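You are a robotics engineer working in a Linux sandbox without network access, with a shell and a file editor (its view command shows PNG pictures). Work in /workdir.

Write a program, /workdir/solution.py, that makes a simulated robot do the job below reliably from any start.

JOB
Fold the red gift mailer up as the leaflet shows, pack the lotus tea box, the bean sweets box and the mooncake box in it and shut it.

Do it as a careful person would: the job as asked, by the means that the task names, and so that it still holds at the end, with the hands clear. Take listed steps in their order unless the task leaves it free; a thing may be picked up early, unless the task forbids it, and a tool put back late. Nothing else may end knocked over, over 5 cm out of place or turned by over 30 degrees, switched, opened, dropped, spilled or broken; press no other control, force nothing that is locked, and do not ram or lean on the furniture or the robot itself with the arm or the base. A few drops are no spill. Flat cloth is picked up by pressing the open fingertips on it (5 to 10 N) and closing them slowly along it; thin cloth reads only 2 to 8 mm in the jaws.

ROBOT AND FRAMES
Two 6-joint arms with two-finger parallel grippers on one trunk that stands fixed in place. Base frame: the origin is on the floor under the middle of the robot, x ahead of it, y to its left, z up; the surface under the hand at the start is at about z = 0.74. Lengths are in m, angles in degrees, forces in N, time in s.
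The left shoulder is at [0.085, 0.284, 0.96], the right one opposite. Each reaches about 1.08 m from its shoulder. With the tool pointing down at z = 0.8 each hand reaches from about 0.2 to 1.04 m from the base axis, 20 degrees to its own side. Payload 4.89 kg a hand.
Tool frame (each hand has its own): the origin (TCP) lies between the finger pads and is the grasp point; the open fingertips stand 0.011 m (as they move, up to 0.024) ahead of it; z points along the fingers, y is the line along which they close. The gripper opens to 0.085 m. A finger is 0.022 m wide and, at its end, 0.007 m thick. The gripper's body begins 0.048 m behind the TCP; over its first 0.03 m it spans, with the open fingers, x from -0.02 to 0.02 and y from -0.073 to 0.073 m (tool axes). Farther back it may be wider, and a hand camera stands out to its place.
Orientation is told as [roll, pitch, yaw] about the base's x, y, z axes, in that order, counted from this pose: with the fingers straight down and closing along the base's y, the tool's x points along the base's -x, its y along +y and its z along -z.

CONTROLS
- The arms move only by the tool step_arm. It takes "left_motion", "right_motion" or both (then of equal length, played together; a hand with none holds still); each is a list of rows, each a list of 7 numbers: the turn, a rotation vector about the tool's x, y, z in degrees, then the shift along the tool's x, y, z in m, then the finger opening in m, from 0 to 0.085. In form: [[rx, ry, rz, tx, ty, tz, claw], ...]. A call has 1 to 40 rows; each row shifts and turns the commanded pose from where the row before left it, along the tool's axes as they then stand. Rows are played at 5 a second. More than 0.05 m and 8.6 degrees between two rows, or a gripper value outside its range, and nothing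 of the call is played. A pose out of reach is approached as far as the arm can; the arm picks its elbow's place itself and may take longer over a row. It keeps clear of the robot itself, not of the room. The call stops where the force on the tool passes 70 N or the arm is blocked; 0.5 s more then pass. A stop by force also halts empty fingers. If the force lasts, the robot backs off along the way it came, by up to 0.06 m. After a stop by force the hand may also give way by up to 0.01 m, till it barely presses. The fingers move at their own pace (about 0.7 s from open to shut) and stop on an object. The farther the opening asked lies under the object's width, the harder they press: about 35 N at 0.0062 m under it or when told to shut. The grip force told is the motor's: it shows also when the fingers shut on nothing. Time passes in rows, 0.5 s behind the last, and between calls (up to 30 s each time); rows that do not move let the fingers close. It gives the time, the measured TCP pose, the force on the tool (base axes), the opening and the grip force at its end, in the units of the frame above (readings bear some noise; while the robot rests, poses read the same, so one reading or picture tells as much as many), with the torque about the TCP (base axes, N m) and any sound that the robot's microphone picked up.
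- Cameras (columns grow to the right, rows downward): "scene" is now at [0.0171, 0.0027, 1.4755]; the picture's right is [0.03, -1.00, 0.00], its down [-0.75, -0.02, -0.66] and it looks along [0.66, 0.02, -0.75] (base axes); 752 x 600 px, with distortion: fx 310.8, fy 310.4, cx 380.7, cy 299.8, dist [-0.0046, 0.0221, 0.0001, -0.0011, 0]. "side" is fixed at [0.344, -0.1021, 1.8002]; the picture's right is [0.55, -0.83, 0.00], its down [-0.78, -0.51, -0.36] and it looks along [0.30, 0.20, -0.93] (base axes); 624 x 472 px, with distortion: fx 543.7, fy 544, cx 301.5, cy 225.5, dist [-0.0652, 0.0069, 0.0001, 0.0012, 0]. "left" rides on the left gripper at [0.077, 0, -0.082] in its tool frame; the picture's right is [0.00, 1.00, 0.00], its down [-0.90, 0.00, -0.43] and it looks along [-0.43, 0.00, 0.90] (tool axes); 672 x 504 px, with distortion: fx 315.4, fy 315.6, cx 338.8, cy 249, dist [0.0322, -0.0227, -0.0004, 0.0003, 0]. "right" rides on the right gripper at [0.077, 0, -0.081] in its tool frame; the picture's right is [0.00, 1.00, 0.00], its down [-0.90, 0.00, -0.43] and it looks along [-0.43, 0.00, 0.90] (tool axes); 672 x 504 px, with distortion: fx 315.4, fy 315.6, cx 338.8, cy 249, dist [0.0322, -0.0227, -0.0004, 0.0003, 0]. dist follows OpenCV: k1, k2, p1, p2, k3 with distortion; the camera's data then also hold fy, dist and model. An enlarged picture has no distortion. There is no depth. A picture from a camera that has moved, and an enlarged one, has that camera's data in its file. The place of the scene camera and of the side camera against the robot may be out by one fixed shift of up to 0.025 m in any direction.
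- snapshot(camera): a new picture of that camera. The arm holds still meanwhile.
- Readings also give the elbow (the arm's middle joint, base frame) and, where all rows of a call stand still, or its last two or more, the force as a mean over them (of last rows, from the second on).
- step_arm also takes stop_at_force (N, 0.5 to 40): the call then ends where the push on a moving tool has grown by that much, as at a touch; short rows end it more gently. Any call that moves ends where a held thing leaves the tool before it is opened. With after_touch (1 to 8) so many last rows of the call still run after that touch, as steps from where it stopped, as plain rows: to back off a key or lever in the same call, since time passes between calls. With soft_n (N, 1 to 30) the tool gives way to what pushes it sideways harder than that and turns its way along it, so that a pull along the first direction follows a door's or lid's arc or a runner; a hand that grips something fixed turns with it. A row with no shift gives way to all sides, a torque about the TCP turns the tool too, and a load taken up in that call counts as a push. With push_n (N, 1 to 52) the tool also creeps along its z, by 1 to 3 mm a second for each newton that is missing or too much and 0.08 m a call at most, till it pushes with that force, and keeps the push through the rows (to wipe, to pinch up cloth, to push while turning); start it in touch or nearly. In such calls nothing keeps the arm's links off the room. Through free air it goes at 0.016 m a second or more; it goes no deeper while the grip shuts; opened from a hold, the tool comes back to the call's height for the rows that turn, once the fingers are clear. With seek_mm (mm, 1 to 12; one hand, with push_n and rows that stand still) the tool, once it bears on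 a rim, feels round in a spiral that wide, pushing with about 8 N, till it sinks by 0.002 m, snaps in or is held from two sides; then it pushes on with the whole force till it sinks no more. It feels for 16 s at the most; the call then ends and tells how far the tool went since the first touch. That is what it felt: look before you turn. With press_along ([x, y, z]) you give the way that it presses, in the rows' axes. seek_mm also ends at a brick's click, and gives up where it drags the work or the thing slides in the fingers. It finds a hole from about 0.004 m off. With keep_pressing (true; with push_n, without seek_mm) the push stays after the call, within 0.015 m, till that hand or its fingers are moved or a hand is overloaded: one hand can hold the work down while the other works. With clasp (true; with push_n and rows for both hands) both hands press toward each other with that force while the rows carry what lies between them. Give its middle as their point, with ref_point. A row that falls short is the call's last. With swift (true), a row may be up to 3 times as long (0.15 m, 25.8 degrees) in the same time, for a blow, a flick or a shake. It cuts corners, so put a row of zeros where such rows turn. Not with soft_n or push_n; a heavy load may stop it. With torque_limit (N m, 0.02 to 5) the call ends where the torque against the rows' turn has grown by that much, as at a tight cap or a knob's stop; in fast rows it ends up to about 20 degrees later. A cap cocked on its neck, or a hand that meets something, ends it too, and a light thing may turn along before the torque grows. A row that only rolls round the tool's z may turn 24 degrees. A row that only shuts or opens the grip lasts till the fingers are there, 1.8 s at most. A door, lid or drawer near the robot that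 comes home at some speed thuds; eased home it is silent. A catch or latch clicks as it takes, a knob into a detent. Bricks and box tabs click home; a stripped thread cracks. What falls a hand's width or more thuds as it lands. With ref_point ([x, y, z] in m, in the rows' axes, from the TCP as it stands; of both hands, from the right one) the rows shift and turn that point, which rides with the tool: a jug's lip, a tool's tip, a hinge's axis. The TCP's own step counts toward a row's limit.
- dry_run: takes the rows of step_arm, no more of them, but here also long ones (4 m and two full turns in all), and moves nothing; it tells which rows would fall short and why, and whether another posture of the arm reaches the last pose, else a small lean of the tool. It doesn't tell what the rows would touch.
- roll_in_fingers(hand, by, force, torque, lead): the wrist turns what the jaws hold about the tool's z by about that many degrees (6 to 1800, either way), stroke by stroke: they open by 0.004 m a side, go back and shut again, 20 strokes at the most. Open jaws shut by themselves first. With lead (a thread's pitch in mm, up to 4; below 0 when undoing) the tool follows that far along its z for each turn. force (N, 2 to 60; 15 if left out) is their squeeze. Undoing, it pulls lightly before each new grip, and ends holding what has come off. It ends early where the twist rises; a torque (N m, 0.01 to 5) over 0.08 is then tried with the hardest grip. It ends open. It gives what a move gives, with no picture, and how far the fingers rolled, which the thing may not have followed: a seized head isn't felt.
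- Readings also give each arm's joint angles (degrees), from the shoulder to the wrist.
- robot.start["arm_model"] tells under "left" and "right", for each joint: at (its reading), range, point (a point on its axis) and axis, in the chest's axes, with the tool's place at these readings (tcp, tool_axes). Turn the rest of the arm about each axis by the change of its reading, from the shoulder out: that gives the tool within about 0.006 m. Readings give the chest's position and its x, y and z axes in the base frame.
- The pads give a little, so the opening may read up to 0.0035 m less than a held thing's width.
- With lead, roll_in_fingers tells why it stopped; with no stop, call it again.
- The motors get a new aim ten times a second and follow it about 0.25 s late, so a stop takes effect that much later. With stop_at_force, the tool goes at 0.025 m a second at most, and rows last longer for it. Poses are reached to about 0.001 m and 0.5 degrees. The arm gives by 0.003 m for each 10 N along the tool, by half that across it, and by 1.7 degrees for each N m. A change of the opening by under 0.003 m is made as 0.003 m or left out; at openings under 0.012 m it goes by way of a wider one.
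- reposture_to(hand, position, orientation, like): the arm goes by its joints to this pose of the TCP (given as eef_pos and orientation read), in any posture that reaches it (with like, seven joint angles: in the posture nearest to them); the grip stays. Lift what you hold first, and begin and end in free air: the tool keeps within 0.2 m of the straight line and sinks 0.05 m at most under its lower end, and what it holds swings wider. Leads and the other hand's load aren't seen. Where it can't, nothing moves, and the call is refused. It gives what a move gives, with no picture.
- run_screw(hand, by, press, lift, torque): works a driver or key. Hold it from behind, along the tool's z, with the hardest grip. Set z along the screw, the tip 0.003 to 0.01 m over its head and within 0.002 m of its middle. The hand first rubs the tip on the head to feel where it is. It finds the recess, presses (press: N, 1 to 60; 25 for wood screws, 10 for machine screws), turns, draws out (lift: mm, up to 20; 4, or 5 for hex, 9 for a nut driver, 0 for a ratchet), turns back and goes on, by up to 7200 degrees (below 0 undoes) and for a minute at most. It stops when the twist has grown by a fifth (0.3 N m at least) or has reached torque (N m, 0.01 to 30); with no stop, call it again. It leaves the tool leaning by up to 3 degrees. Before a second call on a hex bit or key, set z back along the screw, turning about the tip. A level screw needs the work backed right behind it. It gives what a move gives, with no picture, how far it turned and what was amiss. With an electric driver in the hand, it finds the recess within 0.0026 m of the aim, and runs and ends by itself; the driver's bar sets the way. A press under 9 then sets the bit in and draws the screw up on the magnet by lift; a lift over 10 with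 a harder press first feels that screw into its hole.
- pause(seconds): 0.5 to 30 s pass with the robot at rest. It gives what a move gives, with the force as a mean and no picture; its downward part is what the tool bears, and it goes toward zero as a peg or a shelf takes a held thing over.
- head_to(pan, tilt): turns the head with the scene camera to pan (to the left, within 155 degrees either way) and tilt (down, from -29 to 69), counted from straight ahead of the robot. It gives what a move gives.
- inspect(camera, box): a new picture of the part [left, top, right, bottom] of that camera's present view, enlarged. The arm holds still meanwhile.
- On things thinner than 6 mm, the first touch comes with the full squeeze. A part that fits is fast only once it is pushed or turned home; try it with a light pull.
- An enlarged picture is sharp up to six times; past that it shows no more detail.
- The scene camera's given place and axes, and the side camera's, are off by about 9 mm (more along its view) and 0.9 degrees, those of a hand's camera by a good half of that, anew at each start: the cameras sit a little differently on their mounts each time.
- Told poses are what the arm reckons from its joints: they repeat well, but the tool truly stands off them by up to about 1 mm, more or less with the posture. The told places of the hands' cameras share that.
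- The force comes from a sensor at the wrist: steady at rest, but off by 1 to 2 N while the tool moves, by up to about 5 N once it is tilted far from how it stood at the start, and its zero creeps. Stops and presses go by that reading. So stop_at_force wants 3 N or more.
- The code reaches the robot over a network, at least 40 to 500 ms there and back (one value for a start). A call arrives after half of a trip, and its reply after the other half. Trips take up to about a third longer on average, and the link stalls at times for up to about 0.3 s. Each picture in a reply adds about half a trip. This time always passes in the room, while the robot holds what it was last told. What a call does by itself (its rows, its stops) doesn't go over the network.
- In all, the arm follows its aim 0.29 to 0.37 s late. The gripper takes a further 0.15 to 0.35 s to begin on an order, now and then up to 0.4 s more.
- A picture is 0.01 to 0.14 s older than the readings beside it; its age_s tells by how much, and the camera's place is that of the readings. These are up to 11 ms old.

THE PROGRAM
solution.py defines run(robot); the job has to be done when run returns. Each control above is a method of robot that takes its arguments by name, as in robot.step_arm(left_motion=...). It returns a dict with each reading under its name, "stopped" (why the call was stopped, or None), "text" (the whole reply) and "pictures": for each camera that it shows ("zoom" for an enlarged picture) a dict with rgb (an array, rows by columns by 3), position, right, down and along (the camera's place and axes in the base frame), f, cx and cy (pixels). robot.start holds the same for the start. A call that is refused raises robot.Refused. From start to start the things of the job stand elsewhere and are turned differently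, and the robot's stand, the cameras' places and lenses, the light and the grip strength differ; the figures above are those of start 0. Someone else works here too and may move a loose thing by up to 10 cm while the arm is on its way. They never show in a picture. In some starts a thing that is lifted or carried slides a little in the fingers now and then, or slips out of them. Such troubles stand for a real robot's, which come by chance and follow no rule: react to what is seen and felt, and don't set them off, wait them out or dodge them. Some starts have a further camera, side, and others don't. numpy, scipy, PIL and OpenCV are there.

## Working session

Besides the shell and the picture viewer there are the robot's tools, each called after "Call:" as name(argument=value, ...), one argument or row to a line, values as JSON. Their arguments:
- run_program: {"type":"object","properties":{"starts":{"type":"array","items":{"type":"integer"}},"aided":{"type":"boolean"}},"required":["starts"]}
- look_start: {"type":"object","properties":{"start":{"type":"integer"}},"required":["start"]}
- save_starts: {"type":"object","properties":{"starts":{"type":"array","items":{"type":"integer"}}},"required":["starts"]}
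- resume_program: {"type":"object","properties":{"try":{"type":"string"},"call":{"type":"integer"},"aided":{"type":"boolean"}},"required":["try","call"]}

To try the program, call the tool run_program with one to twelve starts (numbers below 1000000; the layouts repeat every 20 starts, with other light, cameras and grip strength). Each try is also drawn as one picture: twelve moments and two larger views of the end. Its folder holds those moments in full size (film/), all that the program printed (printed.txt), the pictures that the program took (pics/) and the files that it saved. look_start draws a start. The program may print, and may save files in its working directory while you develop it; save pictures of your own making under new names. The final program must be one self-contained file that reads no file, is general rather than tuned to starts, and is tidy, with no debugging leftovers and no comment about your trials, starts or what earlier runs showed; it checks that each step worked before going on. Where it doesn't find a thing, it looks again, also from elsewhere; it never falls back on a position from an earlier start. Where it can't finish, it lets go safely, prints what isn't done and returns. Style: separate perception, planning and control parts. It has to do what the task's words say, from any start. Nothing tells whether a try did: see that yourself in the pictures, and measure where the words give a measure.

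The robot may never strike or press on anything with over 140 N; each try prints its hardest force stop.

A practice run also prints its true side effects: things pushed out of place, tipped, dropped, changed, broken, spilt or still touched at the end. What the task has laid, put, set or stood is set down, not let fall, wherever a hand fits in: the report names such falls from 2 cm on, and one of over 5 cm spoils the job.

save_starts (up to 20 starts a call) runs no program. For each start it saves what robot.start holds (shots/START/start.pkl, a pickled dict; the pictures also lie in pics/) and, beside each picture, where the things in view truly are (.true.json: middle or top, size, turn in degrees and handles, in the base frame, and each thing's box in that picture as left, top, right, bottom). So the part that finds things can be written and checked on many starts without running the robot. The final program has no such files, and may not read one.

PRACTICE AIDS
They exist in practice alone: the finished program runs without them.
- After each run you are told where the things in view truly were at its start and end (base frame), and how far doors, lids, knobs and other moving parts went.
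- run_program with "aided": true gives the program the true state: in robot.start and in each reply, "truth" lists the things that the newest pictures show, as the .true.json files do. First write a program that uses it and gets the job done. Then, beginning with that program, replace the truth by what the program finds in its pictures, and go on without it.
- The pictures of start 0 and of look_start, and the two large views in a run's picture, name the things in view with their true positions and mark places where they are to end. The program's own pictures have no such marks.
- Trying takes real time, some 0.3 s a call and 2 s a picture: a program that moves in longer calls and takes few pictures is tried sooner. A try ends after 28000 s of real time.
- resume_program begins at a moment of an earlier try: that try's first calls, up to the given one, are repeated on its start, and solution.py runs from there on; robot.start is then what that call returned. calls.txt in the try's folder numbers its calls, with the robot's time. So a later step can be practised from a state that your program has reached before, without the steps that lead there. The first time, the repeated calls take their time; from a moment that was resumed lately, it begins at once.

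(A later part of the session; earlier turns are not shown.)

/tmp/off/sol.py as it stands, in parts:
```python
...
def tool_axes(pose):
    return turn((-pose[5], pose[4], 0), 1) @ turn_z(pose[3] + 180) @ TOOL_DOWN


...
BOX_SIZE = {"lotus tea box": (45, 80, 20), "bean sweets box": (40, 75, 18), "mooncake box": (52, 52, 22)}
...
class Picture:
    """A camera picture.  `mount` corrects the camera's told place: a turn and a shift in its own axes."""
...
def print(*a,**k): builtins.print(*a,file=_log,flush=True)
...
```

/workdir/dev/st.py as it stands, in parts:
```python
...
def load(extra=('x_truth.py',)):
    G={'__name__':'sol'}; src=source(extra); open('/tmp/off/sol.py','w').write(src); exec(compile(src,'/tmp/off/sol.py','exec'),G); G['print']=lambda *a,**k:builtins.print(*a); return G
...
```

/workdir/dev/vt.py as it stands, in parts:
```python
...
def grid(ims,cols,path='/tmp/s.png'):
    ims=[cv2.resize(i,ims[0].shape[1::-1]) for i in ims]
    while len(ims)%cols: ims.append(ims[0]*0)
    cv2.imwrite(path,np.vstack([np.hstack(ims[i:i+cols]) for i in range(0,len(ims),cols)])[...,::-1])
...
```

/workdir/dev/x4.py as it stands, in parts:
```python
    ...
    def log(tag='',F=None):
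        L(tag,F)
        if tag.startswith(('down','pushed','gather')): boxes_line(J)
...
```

Call:
run_program(
  starts=[22,24,25,31],
  aided=true,
)

```text
start 22: the program ran to its end; ended at 70 s after 44 calls; force stops 0; side effects: none; picture: runs/022_start22/film.png
truly, at the start (base frame, m): red gift mailer middle [0.616, -0.014, 0.741], turned 84.0 degrees; lotus tea box middle [0.826, -0.178, 0.75], turned 124.0 degrees; red gift mailer inside top [0.612, -0.013, 0.743], turned 84.0 degrees; bean sweets box middle [0.734, 0.243, 0.749], turned -141.0 degrees; mooncake box middle [0.527, 0.276, 0.751], turned 87.0 degrees; red gift mailer left inner wall middle [0.597, -0.207, 0.741], turned to 0.0 degrees (shut 90.0, open 0.0); red gift mailer left wall top middle [0.6, -0.173, 0.741], turned to 0.0 degrees (shut 90.0, open 0.0); red gift mailer left outer wall middle [0.604, -0.138, 0.741], turned to -0.0 degrees (shut 90.0, open 0.0); red gift mailer left front ear middle [0.691, -0.137, 0.741], turned to -0.0 degrees (shut 90.0, open 0.0); red gift mailer left back ear middle [0.519, -0.119, 0.741], turned to 0.0 degrees (shut 90.0, open 0.0); red gift mailer right inner wall middle [0.636, 0.18, 0.741], turned to 0.0 degrees (shut 90.0, open 0.0); red gift mailer right wall top middle [0.632, 0.145, 0.741], turned to 0.0 degrees (shut 90.0, open 0.0); red gift mailer front wall middle [0.704, -0.022, 0.741], turned to 0.0 degrees (shut 90.0, open 0.0); red gift mailer right back ear middle [0.542, 0.109, 0.741], turned to 0.0 degrees (shut 90.0, open 0.0); red gift mailer right outer wall middle [0.629, 0.111, 0.741], turned to -0.0 degrees (shut 90.0, open 0.0); red gift mailer left lid wing middle [0.432, -0.101, 0.741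], turned to 0.0 degrees (shut 90.0, open 0.0)
truly, at the end (base frame, m): red gift mailer middle [0.571, 0.001, 0.741], turned 83.0 degrees; lotus tea box middle [0.827, -0.178, 0.75], turned 124.0 degrees; red gift mailer inside top [0.567, 0.002, 0.743], turned 83.0 degrees; bean sweets box middle [0.734, 0.243, 0.749], turned -141.0 degrees; mooncake box middle [0.527, 0.276, 0.751], turned 87.0 degrees; red gift mailer back wall middle [0.484, 0.012, 0.742], turned to 0.0 degrees (shut 90.0, open 0.0); red gift mailer front wall middle [0.658, -0.01, 0.742], turned to 0.1 degrees (shut 90.0, open 0.0); red gift mailer left outer wall middle [0.556, -0.123, 0.742], turned to 0.0 degrees (shut 90.0, open 0.0); red gift mailer right outer wall middle [0.587, 0.125, 0.742], turned to 0.0 degrees (shut 90.0, open 0.0); red gift mailer left back ear middle [0.471, -0.102, 0.742], turned to 0.0 degrees (shut 90.0, open 0.0); red gift mailer right back ear middle [0.5, 0.126, 0.742], turned to 0.0 degrees (shut 90.0, open 0.0); red gift mailer left front ear middle [0.643, -0.124, 0.742], turned to 0.0 degrees (shut 90.0, open 0.0); red gift mailer right front ear middle [0.672, 0.104, 0.742], turned to 0.0 degrees (shut 90.0, open 0.0); red gift mailer left wall top middle [0.551, -0.157, 0.742], turned to -0.0 degrees (shut 90.0, open 0.0); red gift mailer right wall top middle [0.591, 0.16, 0.742], turned to 0.0 degrees (shut 90.0, open 0.0); red gift mailer lid middle [0.398, 0.023, 0.741], turned to -0.1 degrees (shut 90.0, open 0.0)
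truly, parts that move: red gift mailer left inner wall turns from 90 (shut) to 0 (open) degrees: 0 at the start, 0 to 0 on the way, 0 at the end; red gift mailer left wall top turns from 90 (shut) to 0 (open) degrees: 0 at the start, 0 to 0 on the way, -0 at the end; red gift mailer left outer wall turns from 90 (shut) to 0 (open) degrees: -0 at the start, -0 to -0 on the way, 0 at the end; red gift mailer left front ear turns from 90 (shut) to 0 (open) degrees: -0 at the start, -0 to -0 on the way, 0 at the end; red gift mailer left back ear turns from 90 (shut) to 0 (open) degrees: 0 at the start, 0 to 0 on the way, 0 at the end; red gift mailer right inner wall turns from 90 (shut) to 0 (open) degrees: 0 at the start, 0 to 0 on the way, 0 at the end; red gift mailer right wall top turns from 90 (shut) to 0 (open) degrees: 0 at the start, 0 to 0 on the way, 0 at the end; red gift mailer front wall turns from 90 (shut) to 0 (open) degrees: 0 at the start, 0 to 0.1 on the way, 0.1 at the end

start 24: the program ran to its end; ended at 63 s after 46 calls; force stops 0; side effects: none; picture: runs/022_start24/film.png
truly, at the start (base frame, m): red gift mailer middle [0.62, 0.093, 0.741], turned 101.0 degrees; lotus tea box middle [0.631, -0.24, 0.75], turned -68.0 degrees; red gift mailer inside top [0.616, 0.092, 0.743], turned 101.0 degrees; bean sweets box middle [0.7, 0.564, 0.749], turned -153.0 degrees; mooncake box middle [0.581, 0.388, 0.751], turned -73.0 degrees; red gift mailer right inner wall middle [0.583, 0.284, 0.741], turned to 0.0 degrees (shut 90.0, open 0.0); red gift mailer right wall top middle [0.59, 0.25, 0.741], turned to 0.0 degrees (shut 90.0, open 0.0); red gift mailer right outer wall middle [0.596, 0.216, 0.741], turned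 to -0.0 degrees (shut 90.0, open 0.0); red gift mailer right front ear middle [0.683, 0.222, 0.741], turned to -0.0 degrees (shut 90.0, open 0.0); red gift mailer right back ear middle [0.513, 0.19, 0.741], turned to 0.0 degrees (shut 90.0, open 0.0); red gift mailer left back ear middle [0.556, -0.036, 0.741], turned to 0.0 degrees (shut 90.0, open 0.0); red gift mailer left lid wing middle [0.467, -0.043, 0.741], turned to 0.0 degrees (shut 90.0, open 0.0); red gift mailer left inner wall middle [0.656, -0.098, 0.741], turned to 0.0 degrees (shut 90.0, open 0.0); red gift mailer left wall top middle [0.649, -0.064, 0.741], turned to 0.0 degrees (shut 90.0, open 0.0); red gift mailer left outer wall middle [0.643, -0.03, 0.741], turned to -0.0 degrees (shut 90.0, open 0.0); red gift mailer right lid wing middle [0.428, 0.164, 0.741], turned to 0.0 degrees (shut 90.0, open 0.0)
truly, at the end (base frame, m): red gift mailer middle [0.571, 0.011, 0.742], turned 102.0 degrees; lotus tea box middle [0.632, -0.24, 0.75], turned -68.0 degrees; red gift mailer inside top [0.567, 0.01, 0.743], turned 102.0 degrees; bean sweets box middle [0.7, 0.564, 0.749], turned -153.0 degrees; mooncake box middle [0.581, 0.388, 0.751], turned -73.0 degrees; red gift mailer back wall middle [0.484, -0.008, 0.742], turned to 0.0 degrees (shut 90.0, open 0.0); red gift mailer front wall middle [0.656, 0.03, 0.742], turned to 0.0 degrees (shut 90.0, open 0.0); red gift mailer left outer wall middle [0.597, -0.111, 0.742], turned to 0.0 degrees (shut 90.0, open 0.0); red gift mailer left back ear middle [0.511, -0.12, 0.742], turned to 0.0 degrees (shut 90.0, open 0.0); red gift mailer right outer wall middle [0.544, 0.133, 0.742], turned to 0.0 degrees (shut 90.0, open 0.0); red gift mailer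 left front ear middle [0.68, -0.083, 0.742], turned to 0.0 degrees (shut 90.0, open 0.0); red gift mailer right back ear middle [0.461, 0.105, 0.742], turned to 0.0 degrees (shut 90.0, open 0.0); red gift mailer left wall top middle [0.605, -0.145, 0.742], turned to -0.0 degrees (shut 90.0, open 0.0); red gift mailer right front ear middle [0.63, 0.142, 0.742], turned to 0.0 degrees (shut 90.0, open 0.0); red gift mailer lid middle [0.4, -0.026, 0.741], turned to -0.0 degrees (shut 90.0, open 0.0); red gift mailer right wall top middle [0.536, 0.167, 0.742], turned to -0.0 degrees (shut 90.0, open 0.0)
truly, parts that move: red gift mailer right inner wall turns from 90 (shut) to 0 (open) degrees: 0 at the start, 0 to 0 on the way, 0 at the end; red gift mailer right wall top turns from 90 (shut) to 0 (open) degrees: 0 at the start, 0 to 0 on the way, -0 at the end; red gift mailer right outer wall turns from 90 (shut) to 0 (open) degrees: -0 at the start, -0 to -0 on the way, 0 at the end; red gift mailer right front ear turns from 90 (shut) to 0 (open) degrees: -0 at the start, -0 to -0 on the way, 0 at the end; red gift mailer right back ear turns from 90 (shut) to 0 (open) degrees: 0 at the start, 0 to 0 on the way, 0 at the end; red gift mailer left back ear turns from 90 (shut) to 0 (open) degrees: 0 at the start, 0 to 0 on the way, 0 at the end; red gift mailer left lid wing turns from 90 (shut) to 0 (open) degrees: 0 at the start, 0 to 0 on the way, 0 at the end; red gift mailer left inner wall turns from 90 (shut) to 0 (open) degrees: 0 at the start, 0 to 0 on the way, 0 at the end

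start 25: the program ran to its end; ended at 63 s after 44 calls; force stops 0; side effects: none; picture: runs/022_start25/film.png
truly, at the start (base frame, m): red gift mailer middle [0.479, 0.139, 0.741], turned 149.0 degrees; lotus tea box middle [0.531, -0.168, 0.75], turned 88.0 degrees; red gift mailer inside top [0.477, 0.136, 0.743], turned 149.0 degrees; bean sweets box middle [0.558, 0.343, 0.749], turned 70.0 degrees; mooncake box middle [0.422, 0.356, 0.751], turned 38.0 degrees; red gift mailer left lid wing middle [0.481, -0.065, 0.741], turned to 0.0 degrees (shut 90.0, open 0.0); red gift mailer left back ear middle [0.534, 0.006, 0.741], turned to 0.0 degrees (shut 90.0, open 0.0); red gift mailer right front ear middle [0.424, 0.272, 0.741], turned to -0.0 degrees (shut 90.0, open 0.0); red gift mailer left inner wall middle [0.646, 0.041, 0.741], turned to 0.0 degrees (shut 90.0, open 0.0); red gift mailer left wall top middle [0.617, 0.058, 0.741], turned to 0.0 degrees (shut 90.0, open 0.0); red gift mailer left outer wall middle [0.587, 0.076, 0.741], turned to -0.0 degrees (shut 90.0, open 0.0); red gift mailer front wall middle [0.524, 0.215, 0.741], turned to 0.0 degrees (shut 90.0, open 0.0); red gift mailer lid middle [0.39, -0.011, 0.741], turned to -0.0 degrees (shut 90.0, open 0.0); red gift mailer back wall middle [0.434, 0.063, 0.741], turned to -0.0 degrees (shut 90.0, open 0.0); red gift mailer tuck flap middle [0.348, -0.082, 0.741], turned to -0.0 degrees (shut 90.0, open 0.0); red gift mailer left front ear middle [0.622, 0.156, 0.741], turned to -0.0 degrees (shut 90.0, open 0.0)
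truly, at the end (base frame, m): red gift mailer middle [0.466, 0.012, 0.741], turned 148.0 degrees; lotus tea box middle [0.538, -0.176, 0.75], turned 92.0 degrees; red gift mailer inside top [0.464, 0.009, 0.743], turned 148.0 degrees; bean sweets box middle [0.629, 0.362, 0.749], turned 70.0 degrees; mooncake box middle [0.421, 0.356, 0.751], turned 38.0 degrees; red gift mailer back wall middle [0.419, -0.062, 0.742], turned to 0.0 degrees (shut 90.0, open 0.0); red gift mailer front wall middle [0.513, 0.087, 0.742], turned to 0.1 degrees (shut 90.0, open 0.0); red gift mailer left outer wall middle [0.572, -0.054, 0.742], turned to 0.0 degrees (shut 90.0, open 0.0); red gift mailer right outer wall middle [0.36, 0.079, 0.742], turned to 0.0 degrees (shut 90.0, open 0.0); red gift mailer left back ear middle [0.518, -0.122, 0.742], turned to 0.1 degrees (shut 90.0, open 0.0); red gift mailer right back ear middle [0.323, 0.0, 0.742], turned to 0.1 degrees (shut 90.0, open 0.0); red gift mailer left front ear middle [0.61, 0.025, 0.742], turned to 0.0 degrees (shut 90.0, open 0.0); red gift mailer left wall top middle [0.602, -0.072, 0.742], turned to 0.0 degrees (shut 90.0, open 0.0); red gift mailer right front ear middle [0.415, 0.147, 0.742], turned to 0.0 degrees (shut 90.0, open 0.0); red gift mailer lid middle [0.374, -0.135, 0.741], turned to -0.0 degrees (shut 90.0, open 0.0); red gift mailer right wall top middle [0.331, 0.097, 0.742], turned to -0.0 degrees (shut 90.0, open 0.0)
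truly, parts that move: red gift mailer left lid wing turns from 90 (shut) to 0 (open) degrees: 0 at the start, 0 to 0 on the way, 0 at the end; red gift mailer left back ear turns from 90 (shut) to 0 (open) degrees: 0 at the start, 0 to 0.1 on the way, 0.1 at the end; red gift mailer right front ear turns from 90 (shut) to 0 (open) degrees: -0 at the start, -0 to -0 on the way, 0 at the end; red gift mailer left inner wall turns from 90 (shut) to 0 (open) degrees: 0 at the start, 0 to 0 on the way, 0 at the end; red gift mailer left wall top turns from 90 (shut) to 0 (open) degrees: 0 at the start, 0 to 0 on the way, 0 at the end; red gift mailer left outer wall turns from 90 (shut) to 0 (open) degrees: -0 at the start, -0 to -0 on the way, 0 at the end; red gift mailer front wall turns from 90 (shut) to 0 (open) degrees: 0 at the start, 0 to 0.1 on the way, 0.1 at the end; red gift mailer lid turns from 90 (shut) to 0 (open) degrees: -0 at the start, -0 to -0 on the way, -0 at the end

start 31: the program ran to its end; ended at 75 s after 43 calls; force stops 0; side effects: none; picture: runs/022_start31/film.png
truly, at the start (base frame, m): red gift mailer middle [0.667, -0.017, 0.741], turned 135.0 degrees; lotus tea box middle [0.58, -0.418, 0.75], turned -64.0 degrees; red gift mailer inside top [0.664, -0.02, 0.743], turned 135.0 degrees; bean sweets box middle [0.654, 0.218, 0.749], turned 159.0 degrees; mooncake box middle [0.502, 0.283, 0.751], turned -100.0 degrees; red gift mailer left lid wing middle [0.618, -0.215, 0.741], turned to 0.0 degrees (shut 90.0, open 0.0); red gift mailer right front ear middle [0.647, 0.125, 0.741], turned to -0.0 degrees (shut 90.0, open 0.0); red gift mailer left back ear middle [0.687, -0.16, 0.741], turned to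 0.0 degrees (shut 90.0, open 0.0); red gift mailer right inner wall middle [0.529, 0.12, 0.741], turned to 0.0 degrees (shut 90.0, open 0.0); red gift mailer right wall top middle [0.554, 0.096, 0.741], turned to 0.0 degrees (shut 90.0, open 0.0); red gift mailer lid middle [0.543, -0.14, 0.741], turned to -0.0 degrees (shut 90.0, open 0.0); red gift mailer left wall top middle [0.78, -0.13, 0.741], turned to 0.0 degrees (shut 90.0, open 0.0); red gift mailer tuck flap middle [0.485, -0.199, 0.741], turned to -0.0 degrees (shut 90.0, open 0.0); red gift mailer left inner wall middle [0.804, -0.154, 0.741], turned to 0.0 degrees (shut 90.0, open 0.0); red gift mailer right outer wall middle [0.578, 0.071, 0.741], turned to -0.0 degrees (shut 90.0, open 0.0); red gift mailer left outer wall middle [0.755, -0.106, 0.741], turned to -0.0 degrees (shut 90.0, open 0.0)
truly, at the end (base frame, m): red gift mailer middle [0.586, -0.012, 0.742], turned 140.0 degrees; lotus tea box middle [0.58, -0.418, 0.75], turned -65.0 degrees; red gift mailer inside top [0.583, -0.015, 0.743], turned 140.0 degrees; bean sweets box middle [0.653, 0.219, 0.749], turned 159.0 degrees; mooncake box middle [0.501, 0.283, 0.751], turned -100.0 degrees; red gift mailer back wall middle [0.529, -0.079, 0.742], turned to -0.0 degrees (shut 90.0, open 0.0); red gift mailer front wall middle [0.643, 0.055, 0.742], turned to 0.1 degrees (shut 90.0, open 0.0); red gift mailer right outer wall middle [0.491, 0.07, 0.742], turned to 0.0 degrees (shut 90.0, open 0.0); red gift mailer right back ear middle [0.442, -0.003, 0.742], turned to 0.0 degrees (shut 90.0, open 0.0); red gift mailer right front ear middle [0.555, 0.129, 0.742], turned to 0.0 degrees (shut 90.0, open 0.0); red gift mailer right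 wall top middle [0.464, 0.092, 0.742], turned to -0.0 degrees (shut 90.0, open 0.0); red gift mailer left outer wall middle [0.681, -0.093, 0.742], turned to 0.0 degrees (shut 90.0, open 0.0); red gift mailer left back ear middle [0.617, -0.152, 0.742], turned to 0.0 degrees (shut 90.0, open 0.0); red gift mailer left front ear middle [0.73, -0.02, 0.742], turned to 0.0 degrees (shut 90.0, open 0.0); red gift mailer lid middle [0.473, -0.144, 0.742], turned to -0.0 degrees (shut 90.0, open 0.0); red gift mailer right inner wall middle [0.438, 0.114, 0.742], turned to -0.0 degrees (shut 90.0, open 0.0)
truly, parts that move: red gift mailer left lid wing turns from 90 (shut) to 0 (open) degrees: 0 at the start, 0 to 0 on the way, 0 at the end; red gift mailer right front ear turns from 90 (shut) to 0 (open) degrees: -0 at the start, -0 to -0 on the way, 0 at the end; red gift mailer left back ear turns from 90 (shut) to 0 (open) degrees: 0 at the start, 0 to 0 on the way, 0 at the end; red gift mailer right inner wall turns from 90 (shut) to 0 (open) degrees: 0 at the start, 0 to 0 on the way, -0 at the end; red gift mailer right wall top turns from 90 (shut) to 0 (open) degrees: 0 at the start, 0 to 0 on the way, -0 at the end; red gift mailer lid turns from 90 (shut) to 0 (open) degrees: -0 at the start, -0 to -0 on the way, -0 at the end; red gift mailer left wall top turns from 90 (shut) to 0 (open) degrees: 0 at the start, 0 to 0 on the way, -0 at the end; red gift mailer tuck flap turns from 90 (shut) to 0 (open) degrees: -0 at the start, -0 to -0 on the way, -0 at the end
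```

```bash
cd /workdir; cut -c1-200 runs/021_start18/log.txt; for s in 24 25; do echo == $s; cut -c1-170 runs/022_start$s/log.txt; done
```

```text
  look [806 669] [-0.8  0.3] 0.4 fw76 bw72 lid-1 tf1 lfe86(85) lbe83(83) rfe84(83) rbe83(83)
#25 squeeze t273 L -90,7,15.4 F-1,1,0 w3 | R 72,-1,28.7 F-0,-0,2 w45 @200,-1,-85 rfe90 lfe90 rwt99 riw35 lbe90 rbe90 row90 fw90 bw88
#26 squeeze t275 L -90,7,15.4 F-4,1,0 w3 | R 79,-0,25.8 F1,-0,-0 w30 @200,0,-85 riw52
#27 squeeze t277 L -90,7,15.5 F-0,0,0 w3 | R 84,-1,25.6 F-1,0,1 w22 @200,-1,-85 riw63
#28 squeeze t279 L -89,6,15.4 F1,1,0 w3 | R 87,0,26.7 F-3,-1,3 w20 @201,-3,-84 rwt90 riw75
#29 squeeze t280 L -89,6,15.4 F1,-0,2 w3 | R 88,0,26.2 F-4,1,5 w17 @201,-2,-84 rwt79 riw91
#30 squeeze t282 L -90,6,15.4 F-1,1,0 w3 | R 90,0,25.2 F2,-1,13 w10 @200,-1,-84 riw101
#31 squeeze t284 L -90,6,15.4 F-2,1,0 w3 | R 90,0,22.6 F2,-1,13 w10 @200,0,-84 rwt80 heard: click, click
#33 ! t289 L -170,-59,170.8 F-1,0,1 w85 | R 169,-62,172.5 F0,-1,0 w85 @200,0,-84 lfe85 rwt80 riw99 lbe83 bw88
  look [1093  828] [-0.3 -0.2] -0.5 fw91 bw88 lid-1 tf1 lfe87(85) lbe84(83) rfe84(90) rbe83(90) row89(90) rwt85(80) riw95(99)
#37 pinch t295 L 170,-59,169.7 F-0,0,1 w85 | R -90,6,14.8 F1,-1,1 w9 @200,0,-84 
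#38 aside t298 L 241,-0,9.3 F1,0,4 | R -90,6,14.9 F1,0,1 w9 @200,-1,-84 
#39 tilt t299 L 241,-0,9.4 F2,-0,3 | R -92,6,15.5 F1,-0,0 w9 @201,-1,-84 tilt6 
#41 under t303 L 193,-1,52.4 F2,-0,1 | R -90,7,15.8 F1,0,1 w9 @201,0,-84 tilt1 lwt8 liw7 low25
#42 lift t305 L 165,0,85.4 F2,-0,1 w24 | R -90,7,15.7 F0,0,0 w9 @201,0,-85 tilt1 low53
#43 lift t307 L 125,-0,107.3 F2,1,2 w60 | R -90,7,15.5 F0,-0,0 w9 @201,0,-84 tilt1 low82
#44 over t309 L 103,-0,86.0 F2,0,2 w60 | R -91,7,15.1 F-1,0,1 w9 @201,-1,-85 lfe90 lwt18 liw13 lbe90 low90
#45 over t311 L 90,0,77.2 F2,0,3 w60 | R -91,6,15.0 F-0,0,1 w9 @201,-1,-85 lwt46
#46 over t313 L 79,-0,63.6 F1,0,2 w60 | R -91,7,15.2 F-0,-0,1 w9 @201,-1,-85 lwt76 liw11
#47 over t314 L 80,-0,52.2 F-0,0,2 w60 | R -90,6,15.6 F1,0,0 w9 @201,0,-85 lwt94
#48 over t316 L 86,-0,41.3 F-2,1,3 w60 | R -90,6,15.6 F3,0,0 w9 @201,0,-84 lwt99 liw26
#49 squeeze t318 L 73,-0,27.8 F-1,1,2 w45 | R -90,6,15.4 F1,0,1 w9 @201,0,-85 liw35
#50 squeeze t320 L 79,-0,25.2 F-2,0,1 w32 | R -90,6,15.5 F2,0,0 w9 @201,0,-84 liw50
#51 squeeze t322 L 85,-0,24.6 F-3,1,0 w22 | R -89,7,15.2 F3,1,1 w9 @201,0,-85 liw63
#52 squeeze t324 L 87,-0,25.4 F-5,0,2 w20 | R -88,6,15.1 F6,1,0 w9 @201,2,-85 lwt89 liw76
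#53 squeeze t326 L 90,0,24.5 F-0,-1,8 w10 | R -90,6,15.5 F1,0,1 w9 @201,0,-85 lwt81 liw100 heard: click, click
#54 squeeze t327 L 90,0,21.9 F-0,-0,7 w10 | R -90,6,15.5 F1,-1,0 w9 @201,0,-85 
#55 squeeze t329 L 90,0,20.8 F-0,1,9 w10 | R -90,6,15.5 F1,1,1 w9 @201,0,-85 
#57 ! t334 L -171,-60,171.4 F-0,0,1 w85 | R 170,-63,170.8 F0,-0,-0 w85 @201,0,-84 rwt81 lwt81 riw98 liw98 bw88
  look [1118  808] [-1.1 -0.2] -0.4 fw91 bw89 lid-1 tf1 lfe84(90) lbe84 low89(90) lwt85(81) liw95(98) rfe84(90) rbe83(90) row88(90) rwt85(81) riw95(98)
#61 grasp 44.4 6.8 t340 L -171,-60,171.0 F-0,1,1 w85 @201,0,-84 
#63 down None t346 L -171,-60,170.2 F-0,0,1 w85 | R 15,-3,9.3 F-0,0,-0 w44 @201,0,-84 
  boxes [('l', [15.0, 1.0], 17, 0), ('b', [-302.0, 65.0], 9, 7), ('m', [-213.0, 210.0], 11, 35)]
#67 pushed t353 L -171,-60,170.2 F-1,1,1 w85 | R 31,3,7.7 F-0,0,0 @201,-6,-84 
  boxes [('l', [61.0, 2.0], 13, -2), ('b', [-308.0, 66.0], 9, 7), ('m', [-219.0, 211.0], 11, 35)]
  look [1112  790] [-0.3 -0.6] -0.1 fw91 bw89 lid-1 tf1 lfe84(90) lbe83 low89(90) lwt85(81) liw95(98) rfe84(90) rbe83(90) row89(90) rwt86(81) riw95(98)
  boxes [('l', [61.0, 2.0], 13, -2), ('b', [-308.0, 66.0], 9, 7), ('m', [-219.0, 211.0], 11, 35)]
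#77 grasp 39.6 9.0 t369 R 171,-60,171.2 F1,-1,0 w85 @201,-6,-84 
#80 down None t376 L -15,-2,8.7 F-0,1,1 w37 | R 170,-59,170.4 F1,-1,0 w85 @201,-6,-84  heard: thud stopped in row 10 (left hand): the held thing left the tool; the commanded pose is now the measured o
  boxes [('l', [61.0, 2.0], 13, -2), ('b', [-191.0, -10.0], 9, 2), ('m', [-219.0, 211.0], 11, 35)]
#84 pushed t383 L -36,4,8.3 F-0,1,1 | R 170,-59,170.4 F1,-1,0 w85 @201,-6,-84 
  boxes [('l', [61.0, 2.0], 13, -2), ('b', [-191.0, -10.0], 9, 2), ('m', [-219.0, 211.0], 11, 35)]
  look [1115  784] [-0.3 -0.5] -0.1 fw90 bw89 lid-0 tf1 lfe84(90) lbe83 low89(90) lwt86(81) liw95(98) rfe83(90) rbe83(90) row89(90) rwt86(81) riw95(98)
  boxes [('l', [61.0, 2.0], 13, -2), ('b', [-191.0, -10.0], 9, 2), ('m', [-219.0, 211.0], 11, 35)]
#94 grasp 51.7 7.8 t400 L -223,208,7.2 F-0,1,0 w52 | R 170,-61,171.0 F1,-1,0 w85 @201,-6,-84 
#96 down None t407 L -1,-2,9.2 F-0,1,0 w52 | R 170,-60,170.3 F0,-1,0 w85 @201,-6,-84 
  boxes [('l', [61.0, 2.0], 13, -2), ('b', [-191.0, -10.0], 9, 2), ('m', [-1.0, 2.0], 15, 0)]
  look [1112  786] [-0.8  0.3] -0.1 fw90 bw89 lid-1 tf0 lfe83(90) lbe83 low88(90) lwt86(81) liw95(98) rfe83(90) rbe83(90) row89(90) rwt86(82) riw95(98)
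  boxes [('l', [61.0, 1.0], 13, 0), ('b', [-194.0, -11.0], 9, 2), ('m', [-3.0, 2.0], 14, 0)]
#110 gather t430 L -170,-60,170.1 F-1,0,2 w85 | R -3,3,18.3 F-1,-0,3 w71 @202,-9,-84 
  boxes [('l', [54.0, 0.0], 22, 0), ('b', [-194.0, -11.0], 9, 2), ('m', [-3.0, 2.0], 14, 0)]
#111 gather t434 L -170,-60,170.1 F-1,1,2 w85 | R -3,3,18.0 F-1,0,2 w55 @202,-9,-84 
  boxes [('l', [52.0, 1.0], 25, 1), ('b', [-194.0, -11.0], 9, 2), ('m', [-4.0, 1.0], 14, 0)]
  look [1109  790] [-1.   0.2] -0.1 fw91 bw89 lid-1 tf1 lfe83(90) lbe83 low89(90) lwt86(81) liw95(98) rfe83(90) rbe83(90) row89(90) rwt87(82) riw95(98)
  boxes [('l', [61.0, 2.0], 13, 0), ('b', [-194.0, -11.0], 9, 2), ('m', [-4.0, 1.0], 14, 0)]
#119 wing t454 L 113,38,101.7 F3,3,3 | R 28,-58,39.8 F-1,-3,8 w3 @200,-8,-83 tilt2 llw26 bw91 lid9
#120 wing t457 L 90,46,101.5 F5,1,3 w45 | R 28,-58,39.8 F-2,-1,7 w3 @200,-9,-84 llw88 lid4
#121 wing t460 L 71,48,101.8 F4,-0,3 w32 | R 28,-58,39.8 F-2,-1,8 w3 @200,-9,-84 llw127 lid0
#122 wing t462 L 55,53,101.9 F4,-1,3 w14 | R 28,-57,39.8 F-2,-1,7 w3 @200,-9,-84 llw160 bw89 lid-2
#124 wing! t471 L 180,-40,168.7 F1,0,2 w44 | R 28,-57,39.7 F-1,0,7 w3 @200,-8,-84 llw160 rwt82 lwt81 riw98 liw98 lid-2
#126 ! t477 L -169,-58,169.9 F-1,0,2 w85 | R 171,-59,170.7 F0,-1,0 w85 @200,-8,-84 llw94 rwt82 lwt81 riw98 liw98 lid0
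  look [1099  783] [-0.7 -0.7] 0.4 fw90 bw90 lid-1 tf1 lfe83(90) lbe83(90) llw95(94) low89(90) lwt87(81) liw95(98) rfe83(90) rbe84 row89(90) rwt87(82) riw95(98)
#132 wing t493 L 29,-58,39.7 F-2,-2,10 w3 | R 112,38,101.6 F2,2,1 @199,-10,-84 tilt2 rlw27 bw91 lid9
#133 wing t496 L 28,-57,39.6 F-1,-2,9 w3 | R 89,46,101.6 F4,-0,2 w45 @198,-9,-84 rlw89 lid5
#134 wing t498 L 28,-57,39.6 F-2,-1,8 w3 | R 71,48,102.3 F4,-2,1 w32 @198,-8,-83 rlw127 lid1
#135 wing t500 L 28,-57,39.8 F-1,0,7 w3 | R 54,53,101.5 F3,-2,2 w13 @199,-8,-83 rlw163 lid-1
#137 wing! t509 L 28,-57,39.7 F-1,2,8 w3 | R 179,-40,170.4 F1,-1,1 w44 @199,-9,-84 llw94 rlw96 rwt82 lwt81 riw98 liw98
#140 tuck t517 L 28,-56,39.3 F-1,2,8 w3 | R 21,38,195.6 F-1,-2,3 w3 @200,-9,-84 bw89 lid0 tf45
#141 tuck t519 L 28,-56,39.3 F-0,1,8 w3 | R 21,30,177.5 F-1,-2,5 w3 @200,-9,-84 tf84
#143 tuck! t526 L 28,-57,39.2 F-0,1,8 w3 | R 42,6,226.3 F-1,-0,2 w30 @199,-9,-83 llw94 rlw96 rwt82 lwt81 riw98 liw98 tf46
#145 ! t533 L -171,-58,170.7 F-0,0,2 w85 | R 168,-62,170.8 F0,-0,1 w85 @199,-9,-83 llw94 rlw96 rwt82 lwt81 riw98 liw98 lid-1 tf46
  look [1126  807] [-0.4  0.1] -0.5 fw90 bw90 lid-3 tf49 lfe83(90) lbe84 llw93(94) low89(90) lwt87(81) liw95(98) rfe83(90) rbe84(90) rlw97(96) row89(90) rwt88(82) riw95(98)
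#148 near t542 L -0,84,44.9 F0,0,3 | R -1,70,204.0 F0,0,0 w45 @199,-9,-83 
#149 lid t546 L -0,76,45.7 F0,1,3 | R -0,24,174.3 F-0,2,3 w45 @199,-9,-83 bw91 lid15 tf66
#150 lid t550 L -0,69,45.4 F0,1,3 | R -0,2,145.7 F1,-2,5 w46 @202,-9,-84 lid31 tf93
#151 lid t553 L -0,69,45.5 F-0,3,4 | R -0,-13,122.3 F-0,-3,5 w46 @202,-9,-83 lid46 tf100
#152 lid t556 L -0,69,45.5 F0,3,4 | R -0,-23,103.3 F-1,-3,4 w46 @202,-8,-83 lid58
#153 lid t559 L -0,70,45.6 F-0,5,4 | R -0,-29,84.8 F-1,-6,4 w46 @203,-8,-83 lid69 tf94
#154 lid t561 L -0,69,45.3 F0,2,3 | R 0,-35,79.4 F-0,-1,2 w52 @202,-9,-83 lid72 tf78
#155 lid t562 L -0,69,45.2 F0,1,4 | R -0,-39,78.7 F-0,0,2 w58 @201,-8,-83 tf64
#156 lid t564 L -0,69,45.2 F0,1,3 | R -0,-44,78.5 F-0,1,2 w64 @200,-8,-83 lid75 tf58
#157 lid t566 L -0,69,45.3 F0,1,3 | R -0,-44,75.9 F1,2,10 w65 @200,-8,-83 
#158 lid t568 L -0,69,45.3 F0,0,3 | R -0,-42,74.0 F3,6,19 w67 @200,-8,-83 lid77
#159 lid t570 L -0,69,45.4 F0,1,3 | R -0,-39,72.5 F1,10,26 w68 @200,-8,-83 
#162 shut! t579 L -0,78,50.4 F0,-0,3 | R 20,-43,137.6 F-0,1,-0 w64 @192,-11,-83 llw94 rlw95 rwt82 lwt81 riw98 liw98 lid47 tf58 stopped in row 9 (right hand): the held thing left the tool; the commande
#164 ! t587 L -171,-52,170.9 F-1,1,2 w85 | R 169,-55,170.7 F0,-1,0 w85 @192,-11,-83 llw94 rlw95 rwt82 lwt81 riw98 liw98 lid47 tf58
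  look [916 633] [-0.1  0.2] 0.3 fw91 bw90 lid48 tf57(58) lfe83(90) lbe84 llw97(94) low90(90) lwt87(81) liw95(98) rfe83(90) rbe84 rlw101(95) row90(90) rwt88(82) riw95(98)
#169 ! t601 L -171,-52,170.8 F-1,1,2 w85 | R 169,-55,170.7 F0,-1,-0 w85 @192,-11,-83 llw94 rlw95 rwt82 lwt81 riw98 liw98 lid47 tf58
== 24
survey [1499 1360] err [-0.5  0.4  1.7] -0.2 edge 431.0 -89.93 [[-0.2, -0.3, -0.0, -10.0, -2.9, 0.2], [-0.5, 0.1, 0.2, -3.2, 2.1, -1.0], [0.0, 0.0, 0.0, 0.0, 0.0, 0.0]]
lotus tea box grip 44.5 5.7
  up 44.5 6.3 [-0.2  0.3 -0.3] [0.631, -0.24, 0.843] [ 631. -240.  747.] []
bean sweets box grip 39.4 6.8
  up 39.4 7.1 [ 0.1  0.4 -1.8] [0.7, 0.564, 0.842] [700. 564. 747.] []
mooncake box grip 51.7 8.9
  up 51.7 8.6 [ 0.3  0.1 -0.7] [0.581, 0.388, 0.838] [581. 388. 747.] []
#37 pressed 10 t47 L 188,95,202.1 F0,-0,-0 w85 | R -0,-1,2.5 F-1,2,8 w85 @189,93,101 
#38 slid [-54. -93.] t49 L 251,53,202.0 F0,0,-0 w85 | R -16,18,2.0 F3,-2,7 w85 @152,20,99 
#39 turned 60.0 t51 L 249,41,202.0 F0,-0,-0 w85 | R -20,15,1.5 F1,-2,8 w85 @148,23,101 
#41 turned 60.0 t56 L 254,28,202.0 F0,-0,-0 w85 | R -15,7,0.7 F2,-1,8 w85 @140,17,102  stopped in row 4 (right hand): the held thing left the tool; the commanded pose is 
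#43 turned 60.0 t61 L 260,26,202.0 F0,0,-0 w85 | R -9,7,-0.1 F0,-0,7 w85 @140,11,102  stopped in row 7 (right hand): the held thing left the tool; the commanded pose is n
#46 ! t63 L 260,26,202.0 F0,1,-0 w85 | R -10,7,97.7 F0,-1,0 w85 @140,11,102  stopped in row 3 (right hand): the held thing left the tool; the commanded pose is now the me
== 25
survey [1409 1267] err [-0.7 -0.5 -0.1] 0.2 edge 329.3 -90.31 [[0.0, -0.1, -0.2, 3.3, -2.7, 1.1], [0.6, 0.2, -0.9, -3.8, 3.0, -1.8], [0.0, 0.0, 0.0, 0.0, 0.0, 0.0]]
lotus tea box grip 44.3 6.9
  up 44.3 6.6 [ 0.7 -0.5 -1.2] [0.531, -0.168, 0.843] [ 531. -168.  747.] []
bean sweets box grip 39.6 9.8
  up 39.6 9.4 [ 0.4 -0.3 -0.3] [0.629, 0.362, 0.841] [616. 367. 747.] []
mooncake box grip 51.5 9.0
  up 51.5 9.5 [-0.2 -0.1 -0.8] [0.422, 0.356, 0.846] [422. 356. 747.] []
#36 pressed 16 t48 L 138,-58,199.4 F-1,-0,-0 w83 | R 0,-0,2.3 F1,4,13 w85 @150,139,149 
#37 slid [ -15. -140.] t51 L 208,-151,199.3 F-1,-0,-0 w83 | R -1,19,0.4 F2,-3,10 w85 @145,17,145 
#38 turned 60.0 t54 L 202,-155,199.3 F-1,-0,-0 w83 | R -4,19,-1.0 F1,-0,7 w85 @142,18,146 
#40 turned 60.0 t59 L 197,-165,199.3 F-1,-0,-0 w83 | R -7,12,-1.7 F-0,-2,8 w85 @137,14,147  stopped in row 6 (right hand): the held thing left the tool; the commanded pos
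#41 turned 60.0 t61 L 195,-170,199.3 F-1,-0,-0 w83 | R -6,11,-2.1 F0,-0,7 w85 @137,12,148 
#44 ! t63 L 195,-170,199.2 F-2,-0,-1 w83 | R -5,12,96.7 F-0,0,-0 w85 @137,12,148  stopped in row 3 (right hand): the held thing left the tool; the commanded pose is now t
```

View /workdir/runs/021_start18/film.png

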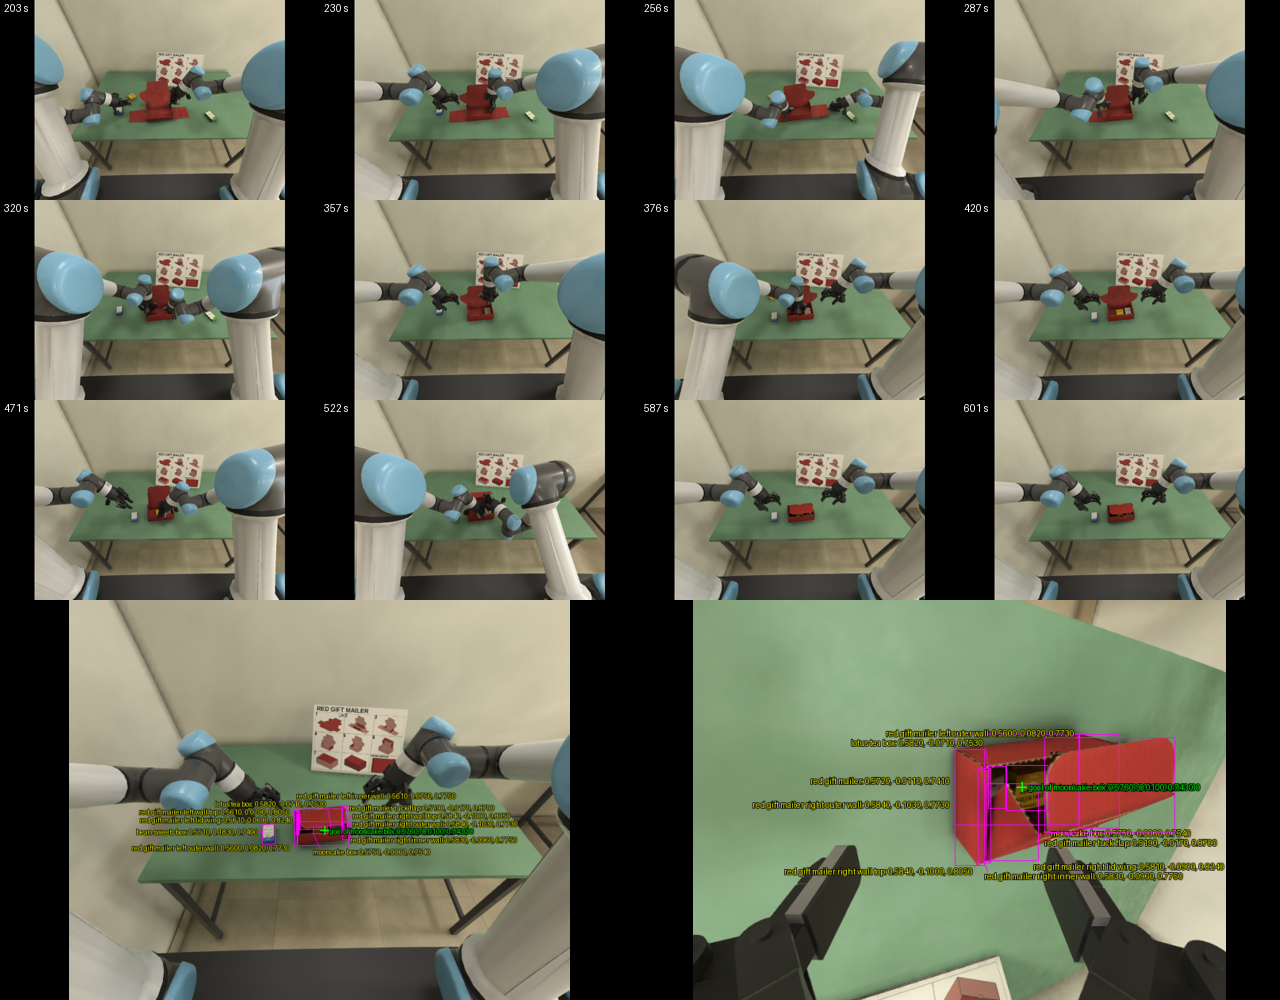

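```bash
cd /workdir; cat dev/vt.py; python3 - <<'E'
import cv2,glob,numpy as np,pickle
rows=[]
for d in ('runs/022_start24','runs/022_start25','runs/022_start31'):
    fs=sorted(glob.glob(d+'/box_*.pkl')); ims=[]
    for f in [fs[1],fs[2],fs[4],fs[6],fs[8]]:
        p=list(pickle.load(open(f,'rb'))['pics'].values())[0]; ims.append(cv2.resize(np.array(p['rgb'])[...,::-1],(336,252),interpolation=cv2.INTER_AREA))
    rows.append(np.hstack(ims))
fs=sorted(glob.glob('runs/021_start18/box_*.pkl'))+sorted(glob.glob('runs/021_start18/look_*.pkl'))[-3:-1]; ims=[]
for f in fs:
    p=list(pickle.load(open(f,'rb'))['pics'].values())[0]; ims.append(cv2.resize(np.array(p['rgb'])[...,::-1],(336,252),interpolation=cv2.INTER_AREA))
rows.append(np.hstack(ims))
cv2.imwrite('/tmp/m.png',np.vstack(rows))
E
```

```text
import sys; sys.path.insert(0,'/workdir/dev')
from st import *
G=load(); globals().update({k:v for k,v in G.items() if not k.startswith('__') and k not in('print','Sim')})
def truth_state(T):
    m=T['red gift mailer']; s={n:T.get(n,{}).get('now',0) for n in PANELS if n!='floor'}; s.update(x=m['centre'][0]*1000,y=m['centre'][1]*1000,z=740,yaw=m['yaw']); return s
def overlay(p,state,k=1,reach=3):
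    m=Marks(p,state); pl=placed_panels(state); m.seek(pl,reach); im=cv2.resize(p.rgb.clip(0,255).astype(np.uint8),None,fx=k,fy=k,interpolation=cv2.INTER_CUBIC)
    e=np.abs(((m.pixels(pl)-m.targets)*m.normals).sum(1))
    for u,f,l,x in zip(m.pixels(pl),m.found,m.line,e):
        cv2.circle(im,tuple(np.round((u+.5)*k-.5).astype(int).tolist()),1,(0,0,0) if not f else (255,255,0) if x>1.5 else (0,255,255) if l else (0,0,255),-1)
    return im
def grid(ims,cols,path='/tmp/s.png'):
    ims=[cv2.resize(i,ims[0].shape[1::-1]) for i in ims]
    while len(ims)%cols: ims.append(ims[0]*0)
    cv2.imwrite(path,np.vstack([np.hstack(ims[i:i+cols]) for i in range(0,len(ims),cols)])[...,::-1])
ab=lambda k:''.join(w[0] for w in k.split()) if ' ' in k else k
```

View /tmp/m.png

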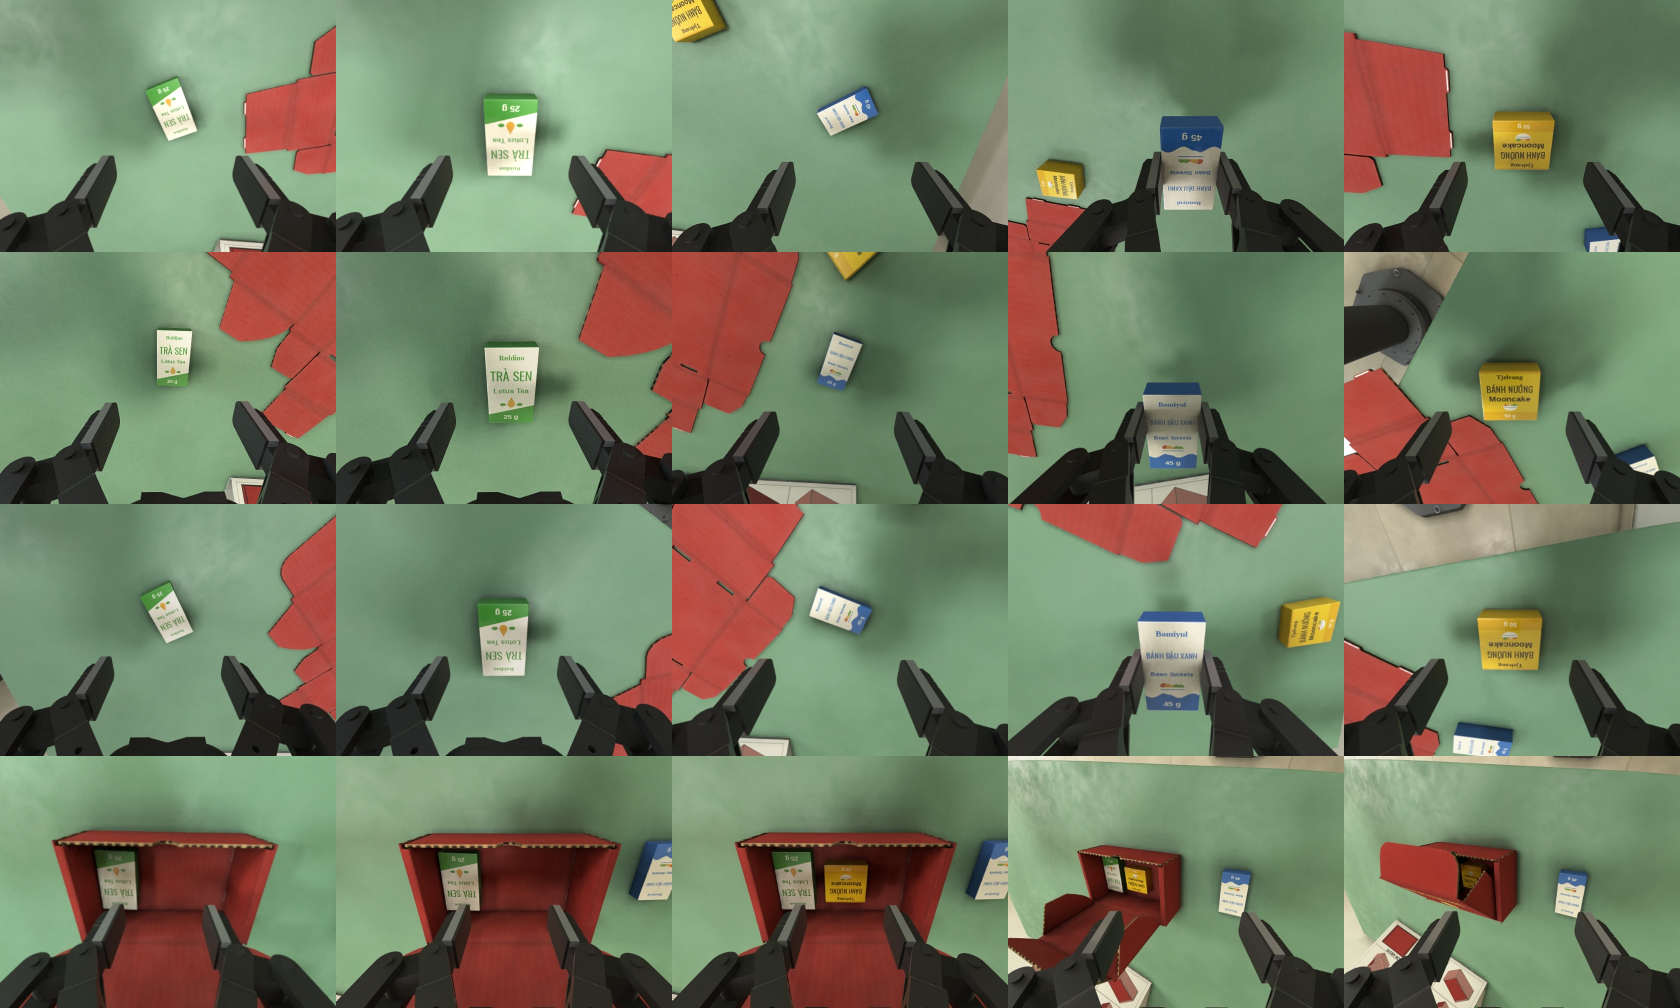

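```bash
cd /workdir; cat > /tmp/c1.py <<'E'
import sys; sys.path.insert(0,'/workdir/dev')
from vt import *
import matplotlib; matplotlib.use('Agg'); import matplotlib.pyplot as plt
fig,ax=plt.subplots(2,3,figsize=(15,9)); ax=ax.ravel()
for k,d in enumerate(sorted(glob.glob('/workdir/runs/022_*'))):
    M=pickle.load(open(d+'/mounts.pkl','rb'))
    for f in sorted(glob.glob(d+'/box_*.pkl')):
        D=pickle.load(open(f,'rb')); c=list(D['pics'])[0]; p=Picture(c,D['pics'][c],M[c])
        if 'held' in f:
            n=min(BOX_SIZE,key=lambda n:np.linalg.norm(np.array(D['truth'][n]['centre'])*1000-D['pose'][:3])); t=D['truth'][n]
            print(d[-2:],n[:5],((np.array(t['centre'])*1000-D['pose'][:3])@tool_axes(D['pose'])).round(1),D['pose'][2].round(1),t.get('tilt'))
        if c=='scene' and k>1: continue
        if 'near' in f or 'high' in f or c=='scene':
            a=ax[k] if c!='scene' else ax[4+k]; px=p.rgb[::3,::3].reshape(-1,3) if c!='scene' else p.rgb[120:450].reshape(-1,3); L=np.log(px+8); u,v=L[:,0]-L[:,1],L[:,2]-L[:,1]
            a.scatter(u,v,c=px.clip(0,255)/255,s=2); a.set_xlim(-1.3,1.3); a.set_ylim(-2,1); a.grid(True); a.set_facecolor('#ccd')
plt.tight_layout(); plt.savefig('/tmp/m.png',dpi=80)
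E
python3 /tmp/c1.py; grep -h "up \|grip" runs/022_start{22,31}/log.txt
```

```text
lotus tea box grip 44.4 8.5
  up 44.4 8.2 [-0.3 -0.5  0. ] [0.826, -0.178, 0.844] [ 826. -178.  747.] []
bean sweets box grip 39.6 6.7
  up 39.6 7.3 [ 0.3  0.1 -0.7] [0.734, 0.243, 0.843] [734. 243. 747.] []
mooncake box grip 51.7 8.5
  up 51.7 8.6 [ 0.3  0.1 -0.8] [0.526, 0.276, 0.845] [527. 276. 747.] []
lotus tea box grip 44.8 3.8
  up 44.8 3.1 [-0.5  0.6 -1.3] [0.58, -0.418, 0.843] [ 580. -418.  747.] []
bean sweets box grip 39.5 4.1
  up 39.5 4.2 [-0.1  0.4 -1.9] [0.653, 0.219, 0.843] [654. 218. 747.] []
mooncake box grip 51.4 3.7
  up 51.4 3.7 [ 0.1 -0.4 -1.2] [0.501, 0.283, 0.845] [502. 283. 747.] []Traceback (most recent call last):
  File "/tmp/c1.py", line 3, in <module>
    import matplotlib; matplotlib.use('Agg'); import matplotlib.pyplot as plt
    ^^^^^^^^^^^^^^^^^
ModuleNotFoundError: No module named 'matplotlib'
```

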